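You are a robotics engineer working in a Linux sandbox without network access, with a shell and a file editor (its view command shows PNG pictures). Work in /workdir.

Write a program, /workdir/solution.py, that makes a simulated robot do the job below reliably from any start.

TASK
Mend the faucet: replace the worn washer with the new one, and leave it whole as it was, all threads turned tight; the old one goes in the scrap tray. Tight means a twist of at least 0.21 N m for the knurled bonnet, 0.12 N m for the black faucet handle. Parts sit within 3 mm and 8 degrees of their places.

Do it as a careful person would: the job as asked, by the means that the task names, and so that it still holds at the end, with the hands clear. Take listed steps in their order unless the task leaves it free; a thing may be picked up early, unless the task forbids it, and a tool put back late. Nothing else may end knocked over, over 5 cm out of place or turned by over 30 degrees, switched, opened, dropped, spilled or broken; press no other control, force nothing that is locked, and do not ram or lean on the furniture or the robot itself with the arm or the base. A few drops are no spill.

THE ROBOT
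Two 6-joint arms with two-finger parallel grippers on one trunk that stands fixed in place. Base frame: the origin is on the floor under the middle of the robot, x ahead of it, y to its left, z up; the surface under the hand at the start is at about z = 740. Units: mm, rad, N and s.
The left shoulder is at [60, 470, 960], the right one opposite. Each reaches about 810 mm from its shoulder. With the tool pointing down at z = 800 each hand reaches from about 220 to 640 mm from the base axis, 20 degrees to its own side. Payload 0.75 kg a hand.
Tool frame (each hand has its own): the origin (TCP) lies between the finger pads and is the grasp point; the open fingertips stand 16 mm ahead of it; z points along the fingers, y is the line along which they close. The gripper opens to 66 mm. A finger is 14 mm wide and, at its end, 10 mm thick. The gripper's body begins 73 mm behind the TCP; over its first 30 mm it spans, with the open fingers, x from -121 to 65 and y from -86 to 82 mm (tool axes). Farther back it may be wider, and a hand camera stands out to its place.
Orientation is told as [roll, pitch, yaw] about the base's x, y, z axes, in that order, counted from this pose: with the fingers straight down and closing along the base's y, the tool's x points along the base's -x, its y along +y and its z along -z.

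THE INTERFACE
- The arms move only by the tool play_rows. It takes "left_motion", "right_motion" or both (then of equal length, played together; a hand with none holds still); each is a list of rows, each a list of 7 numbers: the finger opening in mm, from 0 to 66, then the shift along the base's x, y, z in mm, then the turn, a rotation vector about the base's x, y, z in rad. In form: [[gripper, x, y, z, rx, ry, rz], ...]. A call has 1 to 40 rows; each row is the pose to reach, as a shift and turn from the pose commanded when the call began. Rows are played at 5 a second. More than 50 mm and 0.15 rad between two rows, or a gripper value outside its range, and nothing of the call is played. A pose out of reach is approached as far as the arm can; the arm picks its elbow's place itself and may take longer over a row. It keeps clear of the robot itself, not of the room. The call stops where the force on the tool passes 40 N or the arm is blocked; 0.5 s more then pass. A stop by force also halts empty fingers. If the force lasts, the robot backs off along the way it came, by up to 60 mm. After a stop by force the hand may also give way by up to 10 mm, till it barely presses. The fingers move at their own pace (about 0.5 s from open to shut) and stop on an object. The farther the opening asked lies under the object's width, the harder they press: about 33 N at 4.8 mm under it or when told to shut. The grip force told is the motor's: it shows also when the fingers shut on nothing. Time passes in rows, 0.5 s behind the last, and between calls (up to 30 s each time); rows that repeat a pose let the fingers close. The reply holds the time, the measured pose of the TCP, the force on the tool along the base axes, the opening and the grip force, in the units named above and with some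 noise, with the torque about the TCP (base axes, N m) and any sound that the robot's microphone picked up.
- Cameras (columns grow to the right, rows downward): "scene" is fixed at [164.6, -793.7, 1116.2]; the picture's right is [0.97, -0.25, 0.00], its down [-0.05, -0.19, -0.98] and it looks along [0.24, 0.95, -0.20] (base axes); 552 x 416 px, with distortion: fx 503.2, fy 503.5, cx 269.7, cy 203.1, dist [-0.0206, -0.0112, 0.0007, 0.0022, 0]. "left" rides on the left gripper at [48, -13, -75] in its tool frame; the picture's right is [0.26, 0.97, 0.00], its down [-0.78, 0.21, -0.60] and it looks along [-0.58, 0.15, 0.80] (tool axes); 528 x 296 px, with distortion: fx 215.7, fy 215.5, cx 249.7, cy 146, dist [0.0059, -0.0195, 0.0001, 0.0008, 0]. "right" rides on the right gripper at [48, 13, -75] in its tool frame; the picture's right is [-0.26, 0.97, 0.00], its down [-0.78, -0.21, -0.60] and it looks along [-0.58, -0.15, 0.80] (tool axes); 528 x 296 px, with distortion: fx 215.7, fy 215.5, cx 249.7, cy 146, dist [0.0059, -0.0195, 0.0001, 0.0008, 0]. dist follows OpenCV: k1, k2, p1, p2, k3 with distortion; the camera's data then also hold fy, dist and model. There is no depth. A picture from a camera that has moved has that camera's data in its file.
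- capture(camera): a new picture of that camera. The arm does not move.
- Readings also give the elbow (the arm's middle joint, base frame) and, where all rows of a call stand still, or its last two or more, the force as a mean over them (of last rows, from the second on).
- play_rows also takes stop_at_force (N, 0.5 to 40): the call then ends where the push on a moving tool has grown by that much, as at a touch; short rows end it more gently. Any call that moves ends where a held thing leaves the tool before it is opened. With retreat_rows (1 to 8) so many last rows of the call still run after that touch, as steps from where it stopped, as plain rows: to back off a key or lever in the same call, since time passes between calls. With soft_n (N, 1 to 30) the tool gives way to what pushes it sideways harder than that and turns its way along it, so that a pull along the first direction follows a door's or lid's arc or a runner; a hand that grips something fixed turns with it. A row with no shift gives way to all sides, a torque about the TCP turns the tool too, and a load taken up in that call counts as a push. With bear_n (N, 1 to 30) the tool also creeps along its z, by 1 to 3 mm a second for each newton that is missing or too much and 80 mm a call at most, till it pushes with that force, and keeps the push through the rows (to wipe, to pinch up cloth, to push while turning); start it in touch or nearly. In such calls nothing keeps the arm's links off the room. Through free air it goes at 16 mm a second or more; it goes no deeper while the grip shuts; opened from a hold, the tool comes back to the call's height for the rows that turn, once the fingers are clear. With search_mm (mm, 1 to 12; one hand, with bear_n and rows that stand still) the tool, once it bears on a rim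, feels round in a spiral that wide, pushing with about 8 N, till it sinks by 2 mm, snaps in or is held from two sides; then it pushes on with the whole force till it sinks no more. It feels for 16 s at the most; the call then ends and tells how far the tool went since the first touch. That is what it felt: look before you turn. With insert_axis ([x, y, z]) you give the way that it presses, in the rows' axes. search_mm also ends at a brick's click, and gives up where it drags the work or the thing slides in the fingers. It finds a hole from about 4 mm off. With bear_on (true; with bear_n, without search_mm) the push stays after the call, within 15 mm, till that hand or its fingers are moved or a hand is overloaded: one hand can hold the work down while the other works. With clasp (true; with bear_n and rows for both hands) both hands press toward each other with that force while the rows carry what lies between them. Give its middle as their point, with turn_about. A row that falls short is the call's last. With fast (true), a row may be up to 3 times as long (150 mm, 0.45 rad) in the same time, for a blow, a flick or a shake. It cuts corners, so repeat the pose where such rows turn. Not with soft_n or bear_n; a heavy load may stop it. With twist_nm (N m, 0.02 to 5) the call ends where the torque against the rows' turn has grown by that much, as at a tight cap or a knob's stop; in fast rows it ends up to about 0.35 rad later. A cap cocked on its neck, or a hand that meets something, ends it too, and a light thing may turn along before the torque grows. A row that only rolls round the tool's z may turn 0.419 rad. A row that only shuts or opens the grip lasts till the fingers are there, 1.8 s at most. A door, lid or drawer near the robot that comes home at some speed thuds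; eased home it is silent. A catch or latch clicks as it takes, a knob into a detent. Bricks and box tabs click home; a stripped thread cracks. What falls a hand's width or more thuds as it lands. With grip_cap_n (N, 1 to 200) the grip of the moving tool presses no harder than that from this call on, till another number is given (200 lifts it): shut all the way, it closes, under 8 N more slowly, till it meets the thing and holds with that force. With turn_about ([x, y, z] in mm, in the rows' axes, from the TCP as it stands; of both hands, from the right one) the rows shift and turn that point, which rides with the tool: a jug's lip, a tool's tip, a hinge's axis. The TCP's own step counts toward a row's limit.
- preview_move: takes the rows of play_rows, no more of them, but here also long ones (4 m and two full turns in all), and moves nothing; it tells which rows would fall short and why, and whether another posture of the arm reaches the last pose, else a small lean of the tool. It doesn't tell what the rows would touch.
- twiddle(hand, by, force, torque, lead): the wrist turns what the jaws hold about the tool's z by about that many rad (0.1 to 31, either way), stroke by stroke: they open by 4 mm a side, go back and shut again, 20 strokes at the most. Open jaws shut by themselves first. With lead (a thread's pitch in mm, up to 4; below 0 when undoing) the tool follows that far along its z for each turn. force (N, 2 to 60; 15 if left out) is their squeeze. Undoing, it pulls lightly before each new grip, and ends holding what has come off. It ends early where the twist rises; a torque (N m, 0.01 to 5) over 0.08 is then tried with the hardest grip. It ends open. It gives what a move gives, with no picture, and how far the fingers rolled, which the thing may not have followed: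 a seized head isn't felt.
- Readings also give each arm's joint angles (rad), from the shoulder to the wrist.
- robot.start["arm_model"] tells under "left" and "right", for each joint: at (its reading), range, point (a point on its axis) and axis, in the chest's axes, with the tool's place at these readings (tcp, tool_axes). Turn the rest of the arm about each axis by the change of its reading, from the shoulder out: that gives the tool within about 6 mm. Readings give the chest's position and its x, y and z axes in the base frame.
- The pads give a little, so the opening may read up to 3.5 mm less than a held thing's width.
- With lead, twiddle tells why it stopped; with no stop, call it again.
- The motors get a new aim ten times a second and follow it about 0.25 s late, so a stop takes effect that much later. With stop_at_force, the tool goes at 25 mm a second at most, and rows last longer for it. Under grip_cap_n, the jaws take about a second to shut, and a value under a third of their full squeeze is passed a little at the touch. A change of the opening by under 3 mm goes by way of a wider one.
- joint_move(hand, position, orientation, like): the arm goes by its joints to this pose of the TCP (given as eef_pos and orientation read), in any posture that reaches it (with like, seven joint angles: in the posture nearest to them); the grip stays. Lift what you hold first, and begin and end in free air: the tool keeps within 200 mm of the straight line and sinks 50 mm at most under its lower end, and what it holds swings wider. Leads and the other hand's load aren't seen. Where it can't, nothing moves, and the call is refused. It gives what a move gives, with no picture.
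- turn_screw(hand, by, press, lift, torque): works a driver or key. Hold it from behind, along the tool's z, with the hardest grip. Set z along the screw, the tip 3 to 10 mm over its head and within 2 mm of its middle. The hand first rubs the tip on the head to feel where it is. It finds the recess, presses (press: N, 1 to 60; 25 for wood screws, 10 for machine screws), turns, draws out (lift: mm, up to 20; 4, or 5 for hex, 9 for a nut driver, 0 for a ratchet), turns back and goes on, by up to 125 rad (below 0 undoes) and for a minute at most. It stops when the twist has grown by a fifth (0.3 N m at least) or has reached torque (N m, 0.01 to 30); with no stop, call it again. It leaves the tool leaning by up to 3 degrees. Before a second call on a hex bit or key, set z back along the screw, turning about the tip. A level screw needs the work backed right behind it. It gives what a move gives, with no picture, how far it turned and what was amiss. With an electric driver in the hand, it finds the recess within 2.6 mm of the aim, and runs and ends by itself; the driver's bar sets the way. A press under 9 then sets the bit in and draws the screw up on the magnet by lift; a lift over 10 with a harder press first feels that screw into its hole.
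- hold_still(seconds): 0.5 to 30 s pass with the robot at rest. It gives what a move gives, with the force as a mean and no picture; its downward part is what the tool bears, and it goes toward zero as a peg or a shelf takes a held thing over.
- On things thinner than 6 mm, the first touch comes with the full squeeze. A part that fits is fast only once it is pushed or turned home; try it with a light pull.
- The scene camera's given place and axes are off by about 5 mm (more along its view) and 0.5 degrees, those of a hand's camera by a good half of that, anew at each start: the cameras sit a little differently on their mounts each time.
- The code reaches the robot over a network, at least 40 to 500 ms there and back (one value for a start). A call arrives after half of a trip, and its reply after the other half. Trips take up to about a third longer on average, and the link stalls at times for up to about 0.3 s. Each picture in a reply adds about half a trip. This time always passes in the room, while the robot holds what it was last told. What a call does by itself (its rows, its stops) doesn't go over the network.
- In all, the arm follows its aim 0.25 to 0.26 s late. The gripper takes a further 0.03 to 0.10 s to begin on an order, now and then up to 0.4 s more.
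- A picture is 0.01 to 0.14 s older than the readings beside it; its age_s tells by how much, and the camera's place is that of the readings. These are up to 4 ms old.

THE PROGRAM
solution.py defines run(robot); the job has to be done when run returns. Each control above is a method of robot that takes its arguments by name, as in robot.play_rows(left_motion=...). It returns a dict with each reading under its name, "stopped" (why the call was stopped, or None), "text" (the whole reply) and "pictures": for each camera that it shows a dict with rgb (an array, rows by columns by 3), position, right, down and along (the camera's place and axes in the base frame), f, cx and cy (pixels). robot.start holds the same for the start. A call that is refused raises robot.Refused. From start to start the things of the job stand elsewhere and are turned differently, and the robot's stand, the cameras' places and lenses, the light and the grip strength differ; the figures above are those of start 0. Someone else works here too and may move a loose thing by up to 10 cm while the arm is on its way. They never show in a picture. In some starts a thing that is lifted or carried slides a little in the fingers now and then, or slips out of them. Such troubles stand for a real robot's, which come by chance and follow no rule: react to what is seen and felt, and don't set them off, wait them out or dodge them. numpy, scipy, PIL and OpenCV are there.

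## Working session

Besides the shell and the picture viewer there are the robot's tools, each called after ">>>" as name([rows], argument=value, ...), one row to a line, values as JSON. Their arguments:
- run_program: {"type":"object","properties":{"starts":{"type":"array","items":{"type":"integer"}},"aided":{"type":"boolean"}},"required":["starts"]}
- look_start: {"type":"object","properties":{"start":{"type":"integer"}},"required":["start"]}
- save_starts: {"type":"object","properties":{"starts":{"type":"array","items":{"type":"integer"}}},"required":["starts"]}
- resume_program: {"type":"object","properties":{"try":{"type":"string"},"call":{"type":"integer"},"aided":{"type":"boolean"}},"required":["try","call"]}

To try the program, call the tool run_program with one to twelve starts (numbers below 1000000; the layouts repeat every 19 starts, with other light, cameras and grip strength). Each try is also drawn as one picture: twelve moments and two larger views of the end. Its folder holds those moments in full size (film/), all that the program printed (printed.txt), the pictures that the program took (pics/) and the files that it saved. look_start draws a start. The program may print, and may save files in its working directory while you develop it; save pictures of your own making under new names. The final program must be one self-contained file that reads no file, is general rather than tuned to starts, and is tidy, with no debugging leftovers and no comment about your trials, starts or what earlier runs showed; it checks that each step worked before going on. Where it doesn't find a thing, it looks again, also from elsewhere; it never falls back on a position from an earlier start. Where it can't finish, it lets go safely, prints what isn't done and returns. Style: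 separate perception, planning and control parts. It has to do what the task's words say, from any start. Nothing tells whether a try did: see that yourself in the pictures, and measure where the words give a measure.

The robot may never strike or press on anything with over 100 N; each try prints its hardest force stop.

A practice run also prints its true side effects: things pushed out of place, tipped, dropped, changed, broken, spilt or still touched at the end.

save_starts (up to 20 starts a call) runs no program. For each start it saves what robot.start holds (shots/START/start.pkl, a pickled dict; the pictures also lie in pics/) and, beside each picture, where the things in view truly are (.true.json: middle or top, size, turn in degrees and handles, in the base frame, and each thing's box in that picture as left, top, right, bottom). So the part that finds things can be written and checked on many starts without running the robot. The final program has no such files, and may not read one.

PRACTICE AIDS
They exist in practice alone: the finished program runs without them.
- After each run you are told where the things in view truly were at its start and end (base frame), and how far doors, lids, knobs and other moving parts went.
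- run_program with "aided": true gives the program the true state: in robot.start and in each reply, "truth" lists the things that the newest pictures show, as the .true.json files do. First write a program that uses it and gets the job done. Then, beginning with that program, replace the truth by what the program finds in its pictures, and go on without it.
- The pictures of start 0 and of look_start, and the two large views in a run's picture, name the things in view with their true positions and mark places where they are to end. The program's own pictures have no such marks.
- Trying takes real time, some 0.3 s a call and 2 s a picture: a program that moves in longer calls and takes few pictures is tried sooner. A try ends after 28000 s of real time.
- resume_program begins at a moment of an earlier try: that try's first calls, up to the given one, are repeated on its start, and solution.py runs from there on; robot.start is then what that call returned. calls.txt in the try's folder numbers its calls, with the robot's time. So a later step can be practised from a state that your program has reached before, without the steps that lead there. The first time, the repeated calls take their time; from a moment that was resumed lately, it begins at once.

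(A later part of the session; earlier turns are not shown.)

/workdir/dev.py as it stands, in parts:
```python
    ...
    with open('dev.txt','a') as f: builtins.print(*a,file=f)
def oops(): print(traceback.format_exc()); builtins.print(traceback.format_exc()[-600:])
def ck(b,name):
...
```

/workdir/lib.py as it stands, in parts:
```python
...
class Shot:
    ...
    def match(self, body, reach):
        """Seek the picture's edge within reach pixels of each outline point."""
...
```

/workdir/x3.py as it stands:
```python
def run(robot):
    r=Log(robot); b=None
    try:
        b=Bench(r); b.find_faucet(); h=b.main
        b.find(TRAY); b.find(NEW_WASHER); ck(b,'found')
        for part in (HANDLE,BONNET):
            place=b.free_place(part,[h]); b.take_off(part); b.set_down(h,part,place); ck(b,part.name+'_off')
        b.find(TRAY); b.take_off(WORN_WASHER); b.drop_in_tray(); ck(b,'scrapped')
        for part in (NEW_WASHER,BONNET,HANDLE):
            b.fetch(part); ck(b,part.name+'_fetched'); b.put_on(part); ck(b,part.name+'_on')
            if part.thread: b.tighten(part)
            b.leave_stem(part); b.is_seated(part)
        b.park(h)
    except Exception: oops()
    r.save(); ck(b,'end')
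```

```bash
cd /workdir; sed -i "s/builtins.print(traceback.format_exc()\[-600:\])/builtins.print(traceback.format_exc().splitlines()[-1])/" dev.py; cat > lg.sh <<'E'
#!/bin/sh
# lg.sh RUN from to : log lines between call numbers
awk -v a=${2:-0} -v b=${3:-99999} '{ if (match($0,/#[0-9]+/)) n=substr($0,RSTART+1,RLENGTH-1)+0; if (n>=a && n<=b) print }' runs/$1/dev.txt | grep -v '^ *File\|^ *[~^]*$\|^    [a-z]\|^Traceback' | sed 's/  */ /g; s/\[ /[/g' | cut -c1-${4:-190}
E
chmod +x lg.sh; ./lg.sh 012_start2
```

```text
#2 find_faucet()
 #4 calibrate(right)
 #26 calibrate -> None [397.29 -64.07 739.65] [-0.24 0.22 -0.09 -1.2 1.88 -1.86] [-2.38 -3.26 1.54] sup 0.74
#26 find(scrap tray)
 #28 spot(scrap tray <[397.3 -64.1 739.6] t[-0. 0.]> [335.93 -193.44 739.65] 200) -> body<[423.6 -229.3 734.2] t[0. 0.]> score 0.92
 #30 spot(scrap tray <[397.3 -64.1 739.6] t[-0. 0.]> [423.58 -229.27 734.19] 130) -> body<[416.3 -233. 737.6] t[-0. 0.]> score 0.91
#30 find(new washer)
 #32 spot(new washer <[397.3 -64.1 739.6] t[-0. 0.]> [335.93 -193.44 739.65] 200) -> None score 0.21
 #34 spot(new washer <[397.3 -64.1 739.6] t[-0. 0.]> [338.65 66.55 739.65] 200) -> body<[396.4 130.9 743.7] t[-0. -0.]> score 0.89
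 #36 spot(new washer <[397.3 -64.1 739.6] t[-0. 0.]> [396.36 130.86 743.71] 130) -> body<[389.8 124. 755.3] t[0. -0.]> score 0.59
CK found 36
#36 free_place(handle (right))
 #38 is_bare(<[397.3 -64.1 739.6] t[-0. 0.]> [281.51 -137.86 739.65] 35) -> True 
#38 free_place -> [281.51 -137.86 739.65] 
#38 take_off(handle)
 #45 grip_on_stem(handle 140.00 -2.75) -> True at<[397.5 -64.2 915. ] t[0.2 -0.1]> w26.1 f33 F[-8.1, -10.1, -0.6]
 #46 roll 5.50 went 5.49 dz 1.1 twist 0.03 
 #48 comes_free() -> False at<[397.2 -64. 916.2] t[-0.1 0.1]> w26.1 f33 F[6.3, 7.6, 2.3]
 #52 grip_on_stem(handle 141.41 -2.75) -> True at<[397.4 -64.5 915.6] t[-0. 0.1]> w26.3 f33 F[-5.2, -5.6, -0.8]
 #53 roll 5.50 went 5.49 dz 0.9 twist 0.01 
 #55 comes_free() -> False at<[396.6 -64.5 916.5] t[-0.8 -0.3]> w26.3 f32 F[-11.8, -14.1, 0.2]
 #62 grip_on_stem(handle 142.82 -2.75) -> True at<[397.5 -63.6 917.1] t[-0.4 0.2]> w26.3 f33 F[11.5, 14.3, 1.8]
 #63 roll 5.50 went 5.49 dz 1.0 twist 0.04 
 #65 comes_free() -> False at<[397.4 -63.7 918.2] t[-0.3 0.1]> w26.3 f33 F[5.4, 7.0, 0.2]
 #68 grip_on_stem(handle 144.23 -2.75) -> True at<[397.4 -63.4 918.3] t[-0.3 0.3]> w26.3 f33 F[8.1, 10.4, 2.2]
 #69 roll 5.50 went 5.49 dz 1.3 twist 0.02 
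 #70 comes_free() -> True at<[398.8 -63.7 927.3] t[-0.2 0.2]> w26.3 f33 F[3.2, 4.2, -1.4]
 #70 leave_stem(handle)
#72 set_down(right handle [281.51 -137.86 739.65])
 #74 spot_held(handle <[-0. 0. -30.] t[-0.1 0. ]>) -> held<[3.2 -0.4 -30.5] t[3.6 0. ]> sup 0.60
 #80 sink(right <[280.9 -136.8 764. ] t[0.7 -3.6]>) -> 8.11 at<[281.5 -135.5 772.1] t[0.8 -3.2]> w26.3 f34 F[-2.9, -3.1, 4.9]
CK handle_off 82
#82 free_place(bonnet (right))
 #84 is_bare(<[397.3 -64.1 739.6] t[-0. 0.]> [268.71 72.28 739.65] 35) -> True 
#84 free_place -> [268.71 72.28 739.65] 
#84 take_off(bonnet)
 #90 grip_on_stem(bonnet 104.00 -2.75) -> True at<[397.6 -63.2 859.6] t[0. 0.2]> w27.7 f33 F[-7.4, -10.8, -0.2]
 #91 roll 5.50 went 5.49 dz 1.2 twist 0.02 
 #93 comes_free() -> False at<[398.5 -63.6 860.9] t[-0.1 0. ]> w27.7 f33 F[3.9, 5.2, 0.1]
 #98 grip_on_stem(bonnet 105.14 -2.75) -> True at<[397.9 -63.6 862.6] t[-0.4 0.2]> w28.2 f33 F[-5.8, -6.4, -0.1]
 #99 roll 5.50 went 5.49 dz 1.1 twist -0.04 
 #101 comes_free() -> False at<[398.3 -63.9 863.7] t[-0.3 0.2]> w28.2 f33 F[6.5, 7.4, 2.2]
 #105 grip_on_stem(bonnet 106.28 -2.75) -> True at<[397.6 -63.8 863.2] t[-0.6 0.2]> w27.7 f33 F[9.8, 11.0, 1.3]
 #106 roll 5.50 went 5.49 dz 0.9 twist 0.05 
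 #108 comes_free() -> False at<[397.9 -64.2 864.1] t[-0.6 0.2]> w27.7 f33 F[-0.5, 0.1, 0.3]
 #113 grip_on_stem(bonnet 107.42 -2.75) -> True at<[398. -63.7 864.3] t[-0.7 0.3]> w28.5 f32 F[9.0, 9.8, 2.6]
 #114 roll 5.50 went 5.49 dz 1.5 twist 0.03 
 #115 comes_free() -> True at<[397.9 -63.8 872. ] t[-0.8 0.2]> w28.5 f33 F[1.4, 0.6, -2.9]
 #115 leave_stem(bonnet)
#117 set_down(right bonnet [268.71 72.28 739.65])
 #119 spot_held(bonnet <[0.1 0. 7.2] t[-0.6 0. ]>) -> held<[-0.8 -0.6 9.8] t[-2.9 -0.6]> sup 0.59
 #126 sink(right <[267.5 71.3 749.1] t[1.6 2.5]>) -> 8.02 at<[267.7 73.1 757.1] t[1.6 2.8]> w28.5 f33 F[2.1, 4.5, -0.6]
CK bonnet_off 128
#128 find(scrap tray)
 #130 spot(scrap tray <[397.3 -64.1 739.6] t[-0. 0.]> [416.34 -233.02 737.62] 130) -> body<[420.9 -231.1 733.3] t[-0. 0.]> score 0.95
#130 take_off(worn washer)
 #136 grip_on_stem(worn washer 112.00 0) -> True at<[397.1 -64.9 868.2] t[-0.1 0.1]> w18.6 f33 F[-5.4, -7.0, -0.5]
 #137 comes_free() -> True at<[397.2 -64.8 873.9] t[-0. 0.1]> w18.6 f33 F[7.8, 10.3, -1.0]
 #137 leave_stem(worn washer)
#139 drop_in_tray()
 #139 plan_drop(held<[0. 0. 13.] t[-0. 0.]>) -> <[420.9 -231.1 760.3] t[0. 0.]> 
 #141 spot(scrap tray <[397.3 -64.1 739.6] t[-0. 0.]> [420.86 -231.13 733.31] 40) -> body<[417.8 -231.8 739.5] t[0. 0.]> score 0.77
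 #147 sink(right <[420.9 -231.1 760.3] t[0. 0.]>) -> 1.69 at<[421.5 -230.7 762. ] t[0.2 0.1]> w18.3 f33 F[2.1, 1.7, -1.0]
CK scrapped 149
#149 fetch(new washer)
 #149 find(new washer)
 #152 spot(new washer <[397.3 -64.1 739.6] t[-0. 0.]> [389.83 124.02 755.28] 130) -> None score 0.53
 #154 spot(new washer <[397.3 -64.1 739.6] t[-0. 0.]> [389.83 124.02 755.28] 130) -> body<[389.9 123.8 756.2] t[-0. -0.]> score 0.89
 #154 plan_grasp(new washer) -> (0.02,(-1.21,0)) 
 #154 plan_grasp(new washer) -> (0.52,(0.66,0.50)) 
 #155 calibrate(left)
 #168 calibrate -> None [397.29 -64.07 739.65] [1.23 0.58 0.07 -3.41 1.22 0.41] [-3.7 2.86 4.46] sup 0.75
 #168 free_place(new washer (left,right))
 #170 is_bare(<[397.3 -64.1 739.6] t[-0. 0.]> [237.61 -32.4 739.65] 35) -> True 
 #170 free_place -> [237.61 -32.4 739.65] 
 #170 find(new washer)
 #172 spot(new washer <[397.3 -64.1 739.6] t[-0. 0.]> [389.94 123.83 756.15] 130) -> body<[385.8 133. 753.4] t[-0. 0.]> score 0.97
 #172 pick(left new washer)
 #173 plan_grasp(new washer) -> (0.02,(-1.20,0)) 
 #175 spot(new washer <[397.3 -64.1 739.6] t[-0. 0.]> [385.85 133. 753.39] 45) -> body<[386.5 132.8 751.2] t[-0. 0.]> score 0.98
 #180 sink(left <[386.5 132.8 763.7] t[0. 0.]>) -> 1.33 at<[387.4 132.8 765. ] t[0. -0.1]> w42.8 f0 F[-3.7, 3.5, -1.4]
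 #183 spot_held(new washer <[1.1 0. 13.9] t[-0.3 0. ]>) -> held<[1.9 1.9 13.2] t[17.1 0.8]> sup 0.54
 #183 set_down(left new washer [237.61 -32.4 739.65])
 #185 spot_held(new washer <[1.9 1.9 13.2] t[17.1 0.8]>) -> held<[1. 2.9 14.8] t[22.7 0.2]> sup 0.53
-- 186 left hand out of reach, approached as far as the arm can: row 3 (row 3: the arm would meet the robot's body; short by 11.0 mm and 0.035 rad)
-- 187 left hand out of reach, approached as far as the arm can: row 2 (row 2: the arm would meet the robot's body; short by 8.0 mm and 0.017 rad)
-- 188 left hand out of reach, approached as far as the arm can: row 2 (row 2: the arm would meet the robot's body; short by 8.0 mm and 0.017 rad)
-- 189 left hand out of reach, approached as far as the arm can: row 2 (row 2: the arm would meet the robot's body; short by 12.0 mm and 0.035 rad)
-- 190 left hand out of reach, approached as far as the arm can: row 1 (row 1: the arm would meet the robot's body; short by 5.0 mm and 0.035 rad)
-- 191 left hand out of reach, approached as far as the arm can: row 1 (row 1: the arm would meet the robot's body; short by 5.0 mm and 0.035 rad)
-- 192 left hand out of reach, approached as far as the arm can: row 1 (row 1: the arm would meet the robot's body; short by 5.0 mm and 0.035 rad)
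-- 193 left hand out of reach, approached as far as the arm can: row 1 (row 1: the arm would meet the robot's body; short by 6.0 mm and 0.035 rad)
-- 194 left hand out of reach, approached as far as the arm can: row 1 (row 1: the arm would meet the robot's body; short by 7.0 mm and 0.035 rad)
-- 195 left hand out of reach, approached as far as the arm can: row 1 (row 1: the arm would meet the robot's body; short by 8.0 mm and 0.035 rad)
-- 196 left hand out of reach, approached as far as the arm can: row 1 (row 1: the arm would meet the robot's body; short by 7.0 mm and 0.035 rad)
 #196 sink(left <[230.3 -31.7 746.8] t[21.7 6.7]>) -> 37.02 at<[233.3 -36.4 783.8] t[18.8 4.9]> w18.5 f33 F[0.0, 6.8, 7.6]
 #200 find(new washer)
 #202 spot(new washer <[397.3 -64.1 739.6] t[-0. 0.]> [239.92 -37.62 770.29] 130) -> None score 0.49
 #204 spot(new washer <[397.3 -64.1 739.6] t[-0. 0.]> [239.92 -37.62 770.29] 130) -> None score 0.41
 #206 spot(new washer <[397.3 -64.1 739.6] t[-0. 0.]> [257.29 -62.61 739.65] 200) -> body<[252.5 -38. 743.5] t[0. -0.]> score 0.56
 #208 spot(new washer <[397.3 -64.1 739.6] t[-0. 0.]> [252.47 -38.04 743.51] 130) -> None score 0.45
 #210 spot(new washer <[397.3 -64.1 739.6] t[-0. 0.]> [252.47 -38.04 743.51] 130) -> None score 0.38
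 #212 spot(new washer <[397.3 -64.1 739.6] t[-0. 0.]> [338.65 66.55 739.65] 200) -> None score 0.21
 #214 spot(new washer <[397.3 -64.1 739.6] t[-0. 0.]> [229.18 117.7 739.65] 200) -> body<[365. 315.7 755.4] t[-0. -0.]> score 0.83
 #216 spot(new washer <[397.3 -64.1 739.6] t[-0. 0.]> [364.98 315.73 755.4 ] 130) -> body<[376.7 334.2 746.4] t[-0. -0.]> score 0.98
 #216 plan_grasp(new washer) -> (0.04,(-1.21,0)) 
 #216 plan_grasp(new washer) -> (inf,None) 
 #217 free_place(new washer (left,right))
 #219 is_bare(<[397.3 -64.1 739.6] t[-0. 0.]> [237.61 -32.4 739.65] 35) -> False 
 #221 is_bare(<[397.3 -64.1 739.6] t[-0. 0.]> [282.76 -17.87 739.65] 35) -> True 
 #221 free_place -> [282.76 -17.87 739.65] 
 #221 find(new washer)
 #223 spot(new washer <[397.3 -64.1 739.6] t[-0. 0.]> [376.7 334.22 746.43] 130) -> body<[364.4 334.4 748.3] t[-0. -0.]> score 1.00
 #223 pick(left new washer)
 #224 plan_grasp(new washer) -> (0.02,(-0.02,0)) 
 #226 spot(new washer <[397.3 -64.1 739.6] t[-0. 0.]> [364.45 334.39 748.28] 45) -> body<[360.1 334.1 758.4] t[0. -0.]> score 1.00
 #226 plan_grasp(new washer) -> (0.02,(-0.03,0)) 
 #228 spot(new washer <[397.3 -64.1 739.6] t[-0. 0.]> [360.11 334.09 758.41] 45) -> body<[360.4 333.9 759.4] t[-0. -0.]> score 1.00
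 #240 sink(left <[360.4 333.9 771.9] t[0. 0.]>) -> -1.93 at<[361.8 339.1 770. ] t[0.6 1.7]> w42.6 f0 F[-0.3, 0.8, -4.5]
 #243 spot_held(new washer <[1.6 0. 10.5] t[-0.7 0. ]>) -> held<[4. 1.1 10.6] t[14. -1.4]> sup 0.49
 #243 set_down(left new washer [282.76 -17.87 739.65])
 #246 spot_held(new washer <[4. 1.1 10.6] t[14. -1.4]>) -> held<[4.6 1.3 9.7] t[18.7 -2.1]> sup 0.54
-- 247 left hand out of reach, approached as far as the arm can: row 5 (row 5: the arm would meet the robot's body; short by 10.0 mm and 0.017 rad)
-- 252 left hand out of reach, approached as far as the arm can: row 3 (row 3: the arm would meet the robot's body; short by 10.0 mm and 0.017 rad)
-- 254 left hand out of reach, approached as far as the arm can: row 2 (row 2: the arm would meet the robot's body; short by 5.0 mm and 0.017 rad)
-- 255 left hand out of reach, approached as far as the arm can: row 3 (row 3: the arm would meet the robot's body; short by 7.0 mm and 0.017 rad)
-- 256 left hand out of reach, approached as far as the arm can: row 6 (row 6: the arm would meet the robot's body; short by 10.0 mm and 0.017 rad)
-- 257 left hand out of reach, approached as far as the arm can: row 4 (row 4: the arm would meet the robot's body; short by 3.0 mm and 0.0 rad)
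 #257 sink(left <[275.2 -16.9 741.4] t[18.7 2.1]>) -> 20.57 at<[230. -5.4 762. ] t[1.9 6.7]> w19.4 f33 F[-0.1, 0.7, 27.3]
-- 258 play_rows {} stopped= stopped in row 1 (left hand): the force on the tool passed its limit at 40 N (the readings are from after the stop); the commanded pose is now the measured one |
-- 259 left hand out of reach, approached as far as the arm can: row 2 (row 2: the arm would meet the robot's body; short by 12.0 mm and 0.07 rad) / stops so far: 1, the hardest at 40 N
-- 260 stops so far: 1, the hardest at 40 N
-- 261 stops so far: 1, the hardest at 40 N
 #261 find(new washer)
-- 262 stops so far: 1, the hardest at 40 N
 #263 spot(new washer <[397.3 -64.1 739.6] t[-0. 0.]> [234.66 -6.25 752.21] 130) -> body<[235.6 -12.3 756.1] t[-0. -0.]> score 0.98
 #263 plan_grasp(new washer) -> (0.00,(-1.22,0)) 
 #263 plan_grasp(new washer) -> (0.00,(1.20,0)) 
 #263 pick(right new washer)
-- 264 stops so far: 1, the hardest at 40 N
 #264 plan_grasp(new washer) -> (0.00,(1.20,0)) 
-- 265 stops so far: 1, the hardest at 40 N
 #266 spot(new washer <[397.3 -64.1 739.6] t[-0. 0.]> [235.62 -12.28 756.12] 45) -> body<[235.4 -15.7 763.2] t[0. -0.]> score 0.99
-- 267 stops so far: 1, the hardest at 40 N
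-- 268 stops so far: 1, the hardest at 40 N
-- 269 stops so far: 1, the hardest at 40 N
 #269 sink(right <[235.4 -15.7 775.7] t[0. 0.]>) -> -0.39 at<[236. -16.1 775.3] t[0.1 -0.1]> w42.7 f0 F[-0.1, -2.8, -0.5]
-- 270 stops so far: 1, the hardest at 40 N
 #270 !! pick the fingers have missed the new washer
 #270 !! fetch the fingers have missed the new washer
<run_path>.Trouble: the fingers have missed the new washer
CK end 270
```

```bash
cd /workdir; ls; wc -l src/*.py dev.py x3.py
```

```text
ba0.py
build.py
common.py
dev.py
dev_load.py
devbase.py
dims.json
dims.py
edge0.py
fit0.py
fits.pkl
fric.py
kin0.py
lg.sh
lib.py
lib_ctx2.py
mont.py
off.py
old_parts.py
pics
plot.py
pv.py
runs
shots
solution.py
src
src_ctx2
start0
t1.py
t10.py
t11.py
t12.py
t13.py
t14.py
t2.py
t3.py
t4.py
t5.py
t6.py
t7.py
t8.py
t9.py
v
views0.pkl
views1.pkl
x0.py
x1.py
x2.py
x3.py
  190 src/10_geometry.py
  156 src/20_shapes.py
  109 src/25_parts.py
  301 src/30_vision.py
   99 src/40_finding.py
  184 src/50_control.py
  184 src/60_planning.py
  336 src/70_skills.py
  102 dev.py
   15 x3.py
 1676 total
```

```bash
cd /workdir; cat src/00* 2>/dev/null; cat src/10_geometry.py src/20_shapes.py src/25_parts.py
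```

```text
"""Mend a beer faucet: take off handle and bonnet, change the washer, screw all tight again.

The arms' readings are several degrees off and their joints stick, so the program first
calibrates a hand against the faucet's known shape, then does every grasp and insertion
from fresh pictures, with a servo that learns each joint's dead band.

Parts of the file: geometry, shapes, perception, control, planning, the job.
Units: mm, rad, N and s, in the base frame unless something else is said.
"""
from dataclasses import dataclass
from functools import cached_property
from itertools import chain, islice, product

import cv2
import numpy as np
from scipy.spatial import ConvexHull

# =====================================================================================
# Geometry
# =====================================================================================

X, Y, Z = np.eye(3)
TOOL_DOWN = np.diag([-1.0, 1.0, -1.0])  # the tool's axes at roll = pitch = yaw = 0


class Trouble(Exception):
    """A step has not worked."""


class Slipped(Trouble):
    """What a hand held has left its fingers."""


def unit(vector):
    return vector / (np.linalg.norm(vector, axis=-1, keepdims=True) + 1e-12)


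def length(vector):
    return float(np.linalg.norm(vector))


def turn(vector):
    """The rotation matrix of a rotation vector."""
    return cv2.Rodrigues(np.asarray(vector, float))[0]


def turn_vector(matrix):
    """The rotation vector of a rotation matrix."""
    sine = 0.5 * np.array([matrix[2, 1] - matrix[1, 2], matrix[0, 2] - matrix[2, 0], matrix[1, 0] - matrix[0, 1]])
    angle = np.arctan2(length(sine), 0.5 * (np.trace(matrix) - 1))
    return unit(sine) * angle if angle < 3 else cv2.Rodrigues(matrix)[0].ravel()


def wrap(angle):
    return (angle + np.pi) % (2 * np.pi) - np.pi


class Pose:
    """A place p and the axes R (as columns) of one frame in another."""

    def __init__(self, p=(0, 0, 0), R=np.eye(3)):
        self.p = np.array(p, float)
        self.R = np.array(R, float)

    def __matmul__(self, other):
        return Pose(self.p + self.R @ other.p, self.R @ other.R)

    def inverse(self):
        return Pose(-self.R.T @ self.p, self.R.T)

    def out(self, points):
        """Points of this frame, told in the outer one."""
        return np.asarray(points, float) @ self.R.T + self.p

    def into(self, points):
        """Points of the outer frame, told in this one."""
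        return (np.asarray(points, float) - self.p) @ self.R

    def shifted(self, shift):
        return Pose(self.p + shift, self.R)

    def nudged(self, step):
        """Shifted by step[:3] and turned about its own origin by step[3:], in the outer axes."""
        return Pose(self.p + step[:3], turn(step[3:]) @ self.R)

    def step_to(self, other):
        return np.r_[other.p - self.p, turn_vector(other.R @ self.R.T)]

    @property
    def tilt(self):
        """The angle between its z and the outer z."""
        return float(np.arccos(np.clip(self.R[2, 2], -1, 1)))

    @property
    def yaw(self):
        return float(np.arctan2(self.R[1, 0], self.R[0, 0]))


def upright(place, yaw=0.0):
    return Pose(place, turn(yaw * Z))


def tool_pose(place, yaw=0.0, lean=0.0):
    """The tool pointing down, its camera looking toward yaw; lean swings the fingers that way too."""
    return Pose(place, turn(yaw * Z) @ turn(-lean * Y) @ TOOL_DOWN)


class Arm:
    """An arm's chain of six joints, with the errors of its readings as far as they are known."""

    JOINTS = [0, 1, 3, 4, 5, 6]  # the readings hold a seventh joint that does not move
    OFFSET_SPREAD = [0.015, 0.015, 0.02, 0.05, 0.05, 0.06]
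    MOUNT_SPREAD = [3.5, 3.5, 3.5, 0.006, 0.006, 0.006]

    def __init__(self, model, chest, camera):
        self.points = chest.out(np.array(model["point"])[self.JOINTS])
        self.axes = unit(np.array(model["axis"])[self.JOINTS] @ chest.R.T)
        self.home = np.array(model["at"])[self.JOINTS]
        self.limits = np.array(model["range"])[self.JOINTS]
        self.tool = chest @ Pose(model["tcp"], nearest_rotation(np.array(model["tool_axes"]).T))
        self.shoulder, elbow, wrist = self.points[[1, 2, 4]]
        self.upper, self.fore = length(elbow - self.shoulder), length(wrist - elbow)
        self.wrist = self.tool.into(wrist)
        self.told_mount = self.tool.inverse() @ camera
        self.errors = np.zeros(12)  # six joint offsets, then the camera's shift and turn on the tool
        self.spread = np.r_[self.OFFSET_SPREAD, self.MOUNT_SPREAD]

    @property
    def mount(self):
        return self.told_mount.nudged(self.errors[6:])

    def chain(self, angles):
        """The tool's pose at these joint angles, and its shift and turn per radian of each joint."""
        R, shift = np.eye(3), np.zeros(3)
        axes, points = np.empty((6, 3)), np.empty((6, 3))
        for k, (axis, point, angle) in enumerate(zip(self.axes, self.points, angles - self.home)):
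            axes[k], points[k] = R @ axis, R @ point + shift
            R = R @ turn(axis * angle)
            shift = points[k] - R @ point
        tool = Pose(shift, R) @ self.tool
        return tool, np.c_[np.cross(axes, tool.p - points), axes].T

    def solve(self, pose, seed):
        """The joint angles next to seed at which the chain ends in pose; None if there are none."""
        angles = np.array(seed, float)
        for _ in range(40):
            tool, rates = self.chain(angles)
            miss = tool.step_to(pose)
            if length(miss[:3]) < 0.01 and length(miss[3:]) < 1e-4:
                return angles
            step = np.linalg.solve(rates, miss)
            angles += step * min(1.0, 0.3 / np.abs(step).max())
        return None

    def true_pose(self, angles):
        return self.chain(angles + self.errors[:6])[0]

    def stretch(self, pose):
        """How far the wrist is from the shoulder with the tool at pose, less the most that it can be."""
        return length(pose.out(self.wrist) - self.shoulder) - self.upper - self.fore

    def angles_for(self, pose, seed=None):
        """The readings at which the tool truly is at pose, elbow up; None where it does not reach."""
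        if self.stretch(pose) > -1.0:
            return None
        angles = self.solve(pose, self.seed(pose) if seed is None else seed + self.errors[:6])
        if angles is None:
            return None
        angles -= self.errors[:6]
        inside = np.all((angles > self.limits[:, 0] + 0.05) & (angles < self.limits[:, 1] - 0.05))
        return angles if inside and angles[4] > 0.2 else None

    def bearing(self, place):
        """The direction from the shoulder to a place, seen from above."""
        return float(np.arctan2(*(place - self.shoulder)[1::-1]))

    def seed(self, pose):
        """Rough joint angles for a pose: the home posture, swung round to it."""
        swing = wrap(self.bearing(pose.out(self.wrist)) - self.bearing(self.points[4]))
        roll = wrap(Pose(R=pose.R @ TOOL_DOWN).yaw - Pose(R=self.tool.R @ TOOL_DOWN).yaw - swing)
        angles = self.home + [swing * np.sign(self.axes[0, 2]), 0, 0, 0, -0.4, roll * np.sign(self.axes[5, 2])]
        angles[5] = wrap(angles[5])
        return angles


def nearest_rotation(matrix):
    left, _, right = np.linalg.svd(matrix)
    return left @ right


# =====================================================================================
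# Shapes
# =====================================================================================
# A solid can hide points from an eye and give its outline as points, tangents and outward
# directions. Its "look" tells how the outline shows: DARK or BRIGHT against what lies
# behind it, EITHER, or None where the solid only hides other things.

DARK, BRIGHT, EITHER = 1, -1, 0
SKIN = 0.3  # a solid hides only what lies this far behind its surface
SURFACE_MM = 7.0  # spacing of the points that stand for a solid's surface


def spaced(start, end, step):
    count = max(1, int(round(length(end - start) / step)))
    return start + ((np.arange(count) + 0.5) / count)[:, None] * (end - start)


def gathered(pieces):
    """Join (points, tangents, outward) pieces, in which a single direction stands for all points."""
    if not pieces:
        return np.zeros((3, 0, 3))
    return [np.concatenate([np.broadcast_to(piece[k], piece[0].shape) for piece in pieces]) for k in range(3)]


class Hull:
    """The convex hull of some corners."""

    def __init__(self, corners, look=None):
        self.corners, self.look = np.array(corners, float), look
        self.middle = self.corners.mean(0)
        hull = ConvexHull(self.corners)
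        self.planes, self.triangles = hull.equations, self.corners[hull.simplices]
        self.edges = [(*np.sort(np.delete(hull.simplices[face], k)), face, other)
                      for face, others in enumerate(hull.neighbors)
                      for k, other in enumerate(others)
                      if face < other and self.planes[face, :3] @ self.planes[other, :3] < 0.9999]
        self.edges.sort()

    def hides(self, eye, points):
        start = self.planes[:, :3] @ eye + self.planes[:, 3] + SKIN
        rate = (points - eye) @ self.planes[:, :3].T + 1e-12
        cross = -start / rate
        return np.where(rate < 0, cross, 0).max(1, initial=0) < np.where(rate > 0, cross, 1).min(1, initial=1)

    def outline(self, eye, step):
        facing = self.planes[:, :3] @ eye + self.planes[:, 3] > 0
        return gathered([(spaced(self.corners[a], self.corners[b], step), unit(self.corners[b] - self.corners[a]),
                          self.planes[face, :3] + self.planes[other, :3])
                         for a, b, face, other in self.edges if facing[face] != facing[other]])

    @cached_property
    def surface(self):
        lines = [spaced(start, start + (c - b) * length(start - a) / length(b - a), SURFACE_MM)
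                 for a, b, c in self.triangles for start in spaced(a, b, SURFACE_MM)]
        return np.concatenate([self.corners] + lines)


def box(low, high, look=None):
    return Hull([(x, y, z) for x in (low[0], high[0]) for y in (low[1], high[1]) for z in (low[2], high[2])], look)


class Lathe:
    """A convex turned shape: (radius, height) pairs along the z of a frame.

    The outline of an end that is joined to another solid is left out. With creases, the
    rings show also where they lie in front of the shape.
    """

    def __init__(self, profile, look=None, frame=Pose(), joined=(), creases=False):
        self.profile, self.look, self.frame = np.array(profile, float), look, frame
        self.joined, self.creases = joined, creases
        self.middle = frame.out(self.profile[:, 1].mean() * Z)
        slopes = np.diff(self.profile, axis=0)
        self.normals = unit(np.r_[[(0, -1)], np.c_[slopes[:, 1], -slopes[:, 0]], [(0, 1)]])

    def hides(self, eye, points):
        eye = self.frame.into(eye)
        ray = self.frame.into(points) - eye + 1e-9
        hidden = np.zeros(len(ray), bool)
        bottom, top = self.profile[0, 1] + SKIN, self.profile[-1, 1] - SKIN
        for (r0, h0), (r1, h1) in zip(self.profile[:-1], self.profile[1:]):
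            ends = np.clip((np.array([[max(h0, bottom)], [min(h1, top)]]) - eye[2]) / ray[:, 2], 0, 1)
            near, far = ends.min(0), ends.max(0)
            flare = (r1 - r0) / (h1 - h0)
            radius = r0 - SKIN + flare * (eye[2] - h0)
            a = ray[:, 0] ** 2 + ray[:, 1] ** 2 - (flare * ray[:, 2]) ** 2 + 1e-12
            b = ray[:, :2] @ eye[:2] - radius * flare * ray[:, 2]
            along = np.array([near, far, np.clip(-b / a, near, far)])
            hidden |= (far > near) & ((a * along ** 2 + 2 * b * along).min(0) + eye[:2] @ eye[:2] < radius ** 2)
        return hidden

    def outline(self, eye, step):
        eye = self.frame.into(eye)
        bearing, pieces = np.arctan2(eye[1], eye[0]), []
        for k, (radius, height) in enumerate(self.profile):
            if k in self.joined:
                continue
            radial = circle(radius, step)
            points = radius * radial + height * Z
            below, above = [normal[0] * radial + normal[1] * Z for normal in self.normals[k:k + 2]]
            facing = [((eye - points) * normals).sum(1) > 0 for normals in (below, above)]
            edge = facing[0] | facing[1] if self.creases else facing[0] ^ facing[1]
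            pieces.append((points[edge], np.cross(Z, radial[edge]), (below + above)[edge]))
        for (r0, h0), (r1, h1), normal in zip(self.profile[:-1], self.profile[1:], self.normals[1:]):
            cosine = (r0 - (eye[2] - h0) * normal[1] / normal[0]) / (length(eye[:2]) + 1e-9)
            for side in (-1, 1) if abs(cosine) < 1 else ():
                radial = turn((bearing + side * np.arccos(cosine)) * Z)[:, 0]
                start, end = r0 * radial + h0 * Z, r1 * radial + h1 * Z
                pieces.append((spaced(start, end, step), unit(end - start), normal[0] * radial + normal[1] * Z))
        points, tangents, outward = gathered(pieces)
        return self.frame.out(points), tangents @ self.frame.R.T, outward @ self.frame.R.T

    @cached_property
    def surface(self):
        between = [spaced(a, b, SURFACE_MM) for a, b in zip(self.profile, self.profile[1:])]
        rings = [radius * circle(radius, SURFACE_MM) + height * Z for radius, height in np.vstack([self.profile] + between)]
        return self.frame.out(np.concatenate(rings))


def circle(radius, step):
    angles = np.linspace(0, 2 * np.pi, max(8, int(2 * np.pi * radius / step)), endpoint=False)
    return np.c_[np.cos(angles), np.sin(angles), np.zeros_like(angles)]


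class Marking:
    """A line that shows in pictures, but has no bulk."""

    surface = np.zeros((0, 3))

    def hides(self, eye, points):
        return np.zeros(len(points), bool)


class Edge(Marking):
    """A stretch, from one share to another, of the straight edge between two corners."""

    def __init__(self, start, end, outward, look, shares=(0, 1)):
        self.start, self.end = (np.array(start) + share * np.subtract(end, start) for share in shares)
        self.middle, self.outward, self.look = (self.start + self.end) / 2, np.array(outward, float), look

    def outline(self, eye, step):
        return gathered([(spaced(self.start, self.end, step), unit(self.end - self.start), self.outward)])


class Rim(Marking):
    """A circle on a level face, such as a hole's mouth; look is that of its inside."""

    def __init__(self, radius, middle, look, facing=1):
        self.radius, self.middle, self.look, self.facing = radius, np.array(middle, float), look, facing

    def outline(self, eye, step):
        radial = circle(self.radius, step)
        seen = (eye[2] - self.middle[2]) * self.facing > 0
        return gathered([(self.middle + self.radius * radial, np.cross(Z, radial), radial)] if seen else [])


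# The faucet's frame has its origin on the table under the stem, and x from the spout to the
# back.

LEVEL_AXIS = Pose((0, 0, 85), turn(np.pi / 2 * Y))
TABLE_Z, STEM_TOP = 740.0, 156.0
STAND = [
    box((0, -50, 0), (100, 50, 4), DARK),  # the plate
    box((59, -30, 3), (70, 30, 119), DARK),  # the upright
    *[Rim(3.7, (x, y, 5), BRIGHT) for x in (10, 90) for y in (-40, 40)],  # screws
    Lathe([(12, -15), (12, 35.6)], EITHER, LEVEL_AXIS, joined=(0, 1)),  # the body
    Lathe([(16, 35.6), (16, 47.6)], EITHER, LEVEL_AXIS, joined=(1,)),  # the collar
    Lathe([(15, 47.6), (24, 57), (24, 59)], EITHER, LEVEL_AXIS, joined=(0,)),  # the flange
    Lathe([(10.8, 70), (10.8, 106.5)], EITHER, LEVEL_AXIS, joined=(0,)),  # the shank
    Hull([(x, y, z) for y in (-7, 7) for x, z in [(-47, 40), (-33, 36), (-36, 78), (-15, 90), (-15, 72)]]),  # the spout
    Lathe([(10.5, 85), (10.5, 112)]),  # the neck
    Lathe([(4.1, 112), (4.1, STEM_TOP)], EITHER, joined=(0,)),  # the stem
]
LEAFLET_NEAREST, LEAFLET_HEIGHT = 135.0, 280.0
FINGERTIP = 16.0  # how far the fingertips stand ahead of the TCP

# Tints are mixes of the logarithms of red, green and blue, in which a thing stands out from the wooden table.
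BRIGHTNESS, GREYNESS, REDNESS = (1 / 3, 1 / 3, 1 / 3), (-1.6, 1.2, 0.4), (1.0, -1.0, 0.0)

FERRULE, KNOB = np.array([(11.5, -65), (11.5, -46.3)]), np.array([(10, -46.3), (13.9, 0), (9.5, 8.5)])


def handle_solids(z=0.0):
    return [Lathe(FERRULE + (0, z), EITHER), Lathe(KNOB + (0, z), DARK)]


def ring_solids(radius, half, top_hole, foot_hole, z=0.0):
    return [Lathe([(radius, z - half), (radius, z + half)], EITHER, creases=True),
            Rim(top_hole, (0, 0, z + half), EITHER), Rim(foot_hole, (0, 0, z - half), EITHER, facing=-1)]


def bonnet_solids(z=0.0):
    return ring_solids(14.7, 9.75, 6.0, 11.5, z)


def washer_solids(z=0.0):
    return ring_solids(9.9, 4.0, 5.7, 5.7, z)


@dataclass(eq=False)
class Kind:
    """A kind of loose thing."""

    name: str
    solids: list
    face: list  # the outline by which it is sought
    tint: tuple  # the tint in which it has that outline
    rests: list  # the poses that it can have at a place on the table


@dataclass(eq=False)
class Part(Kind):
    """A part of the faucet. Its frame has its origin on its axis, where the fingers pinch it."""

    foot: float  # how far its foot is under its origin
    seat: float  # the height of its foot on the faucet
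    grip: float  # the height of the TCP over its foot
    width: float  # the opening that the fingers read on it
    thread: float = 0.0  # how far it rises as it is screwed off
    twist: float = 0.0  # the torque with which it is tightened

    @property
    def height(self):
        return self.foot + max(solid.surface[:, 2].max(initial=0) for solid in self.solids)

    @property
    def seated(self):
        return Pose((self.seat + self.foot) * Z)


def turned_round(count, period):
    return [upright((0, 0, 0), period * k / count) for k in range(count)]


TRAY_WALLS = [box((side * 52, -42, 0), (side * 55, 42, 22), EITHER) for side in (-1, 1)] + [
    box((-55, side * 39, 0), (55, side * 42, 22), EITHER) for side in (-1, 1)]
TRAY = Kind("scrap tray", TRAY_WALLS, [box((-55, -42, 0), (55, 42, 22), BRIGHT)], REDNESS, turned_round(14, np.pi))
HANDLE = Part("handle", handle_solids(), [Lathe(KNOB, DARK)], BRIGHTNESS, [Pose(65 * Z)],
              foot=65, seat=140, grip=35, width=26.4, thread=4.7, twist=0.2)
BONNET = Part("bonnet", bonnet_solids(), [Rim(14.5, 9.75 * Z, BRIGHT)], GREYNESS, [Pose(9.75 * Z)],
              foot=9.75, seat=104, grip=17, width=28.3, thread=3.8, twist=0.32)
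WORN_WASHER = Part("worn washer", washer_solids(), [Lathe([(10, -4), (10, 4)], DARK)], BRIGHTNESS, [Pose(4 * Z)],
                   foot=4, seat=112, grip=17, width=18.5)
NEW_WASHER = Part("new washer", washer_solids(), [Lathe([(10, -4), (10, 4)], BRIGHT)], GREYNESS,
                  [Pose(4 * Z), Pose(16 * Z)], foot=4, seat=112, grip=16.5, width=18.5)
WHOLE_FAUCET = STAND + bonnet_solids(BONNET.seated.p[2]) + handle_solids(HANDLE.seated.p[2])


def finger_solids(opening):
    """Both fingers in the tool's frame, with those of their edges that show well to the hand's camera."""
    solids = []
    for side in (-1, 1):
        def placed(corners):
            return (np.array(corners) + opening / 2 * Y) * [1, side, 1]

        near_tip, far_tip = tip = placed([(9.2, 0.55, 15.3), (-0.3, -0.06, 13.5)])
        near_waist, far_waist, _ = waist = placed([(16.05, 16.7, -20), (-12.4, 3.36, -20), (18.5, 0, -20)])
        root = placed([(-19, 3, -45), (-13, 0, -55), (30, 0, -50), (26, 22, -48), (-8, 18, -55)])
        drum = placed([(x, y, z) for y in (0, 50) for x, z in [(30, -50), (38, -63), (30, -72), (-15, -72), (-13, -55)]])
        solids += [Hull(np.r_[tip, waist]), Hull(np.r_[waist, root]), Hull(drum),
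                   Edge(near_tip, near_waist, (1, side, 1), DARK, (0.08, 0.8)), Edge(near_tip, far_tip, Z, DARK),
                   Edge(far_tip, far_waist, (-1, -side, 0), DARK, (0.1, 1))]
    return solids
```

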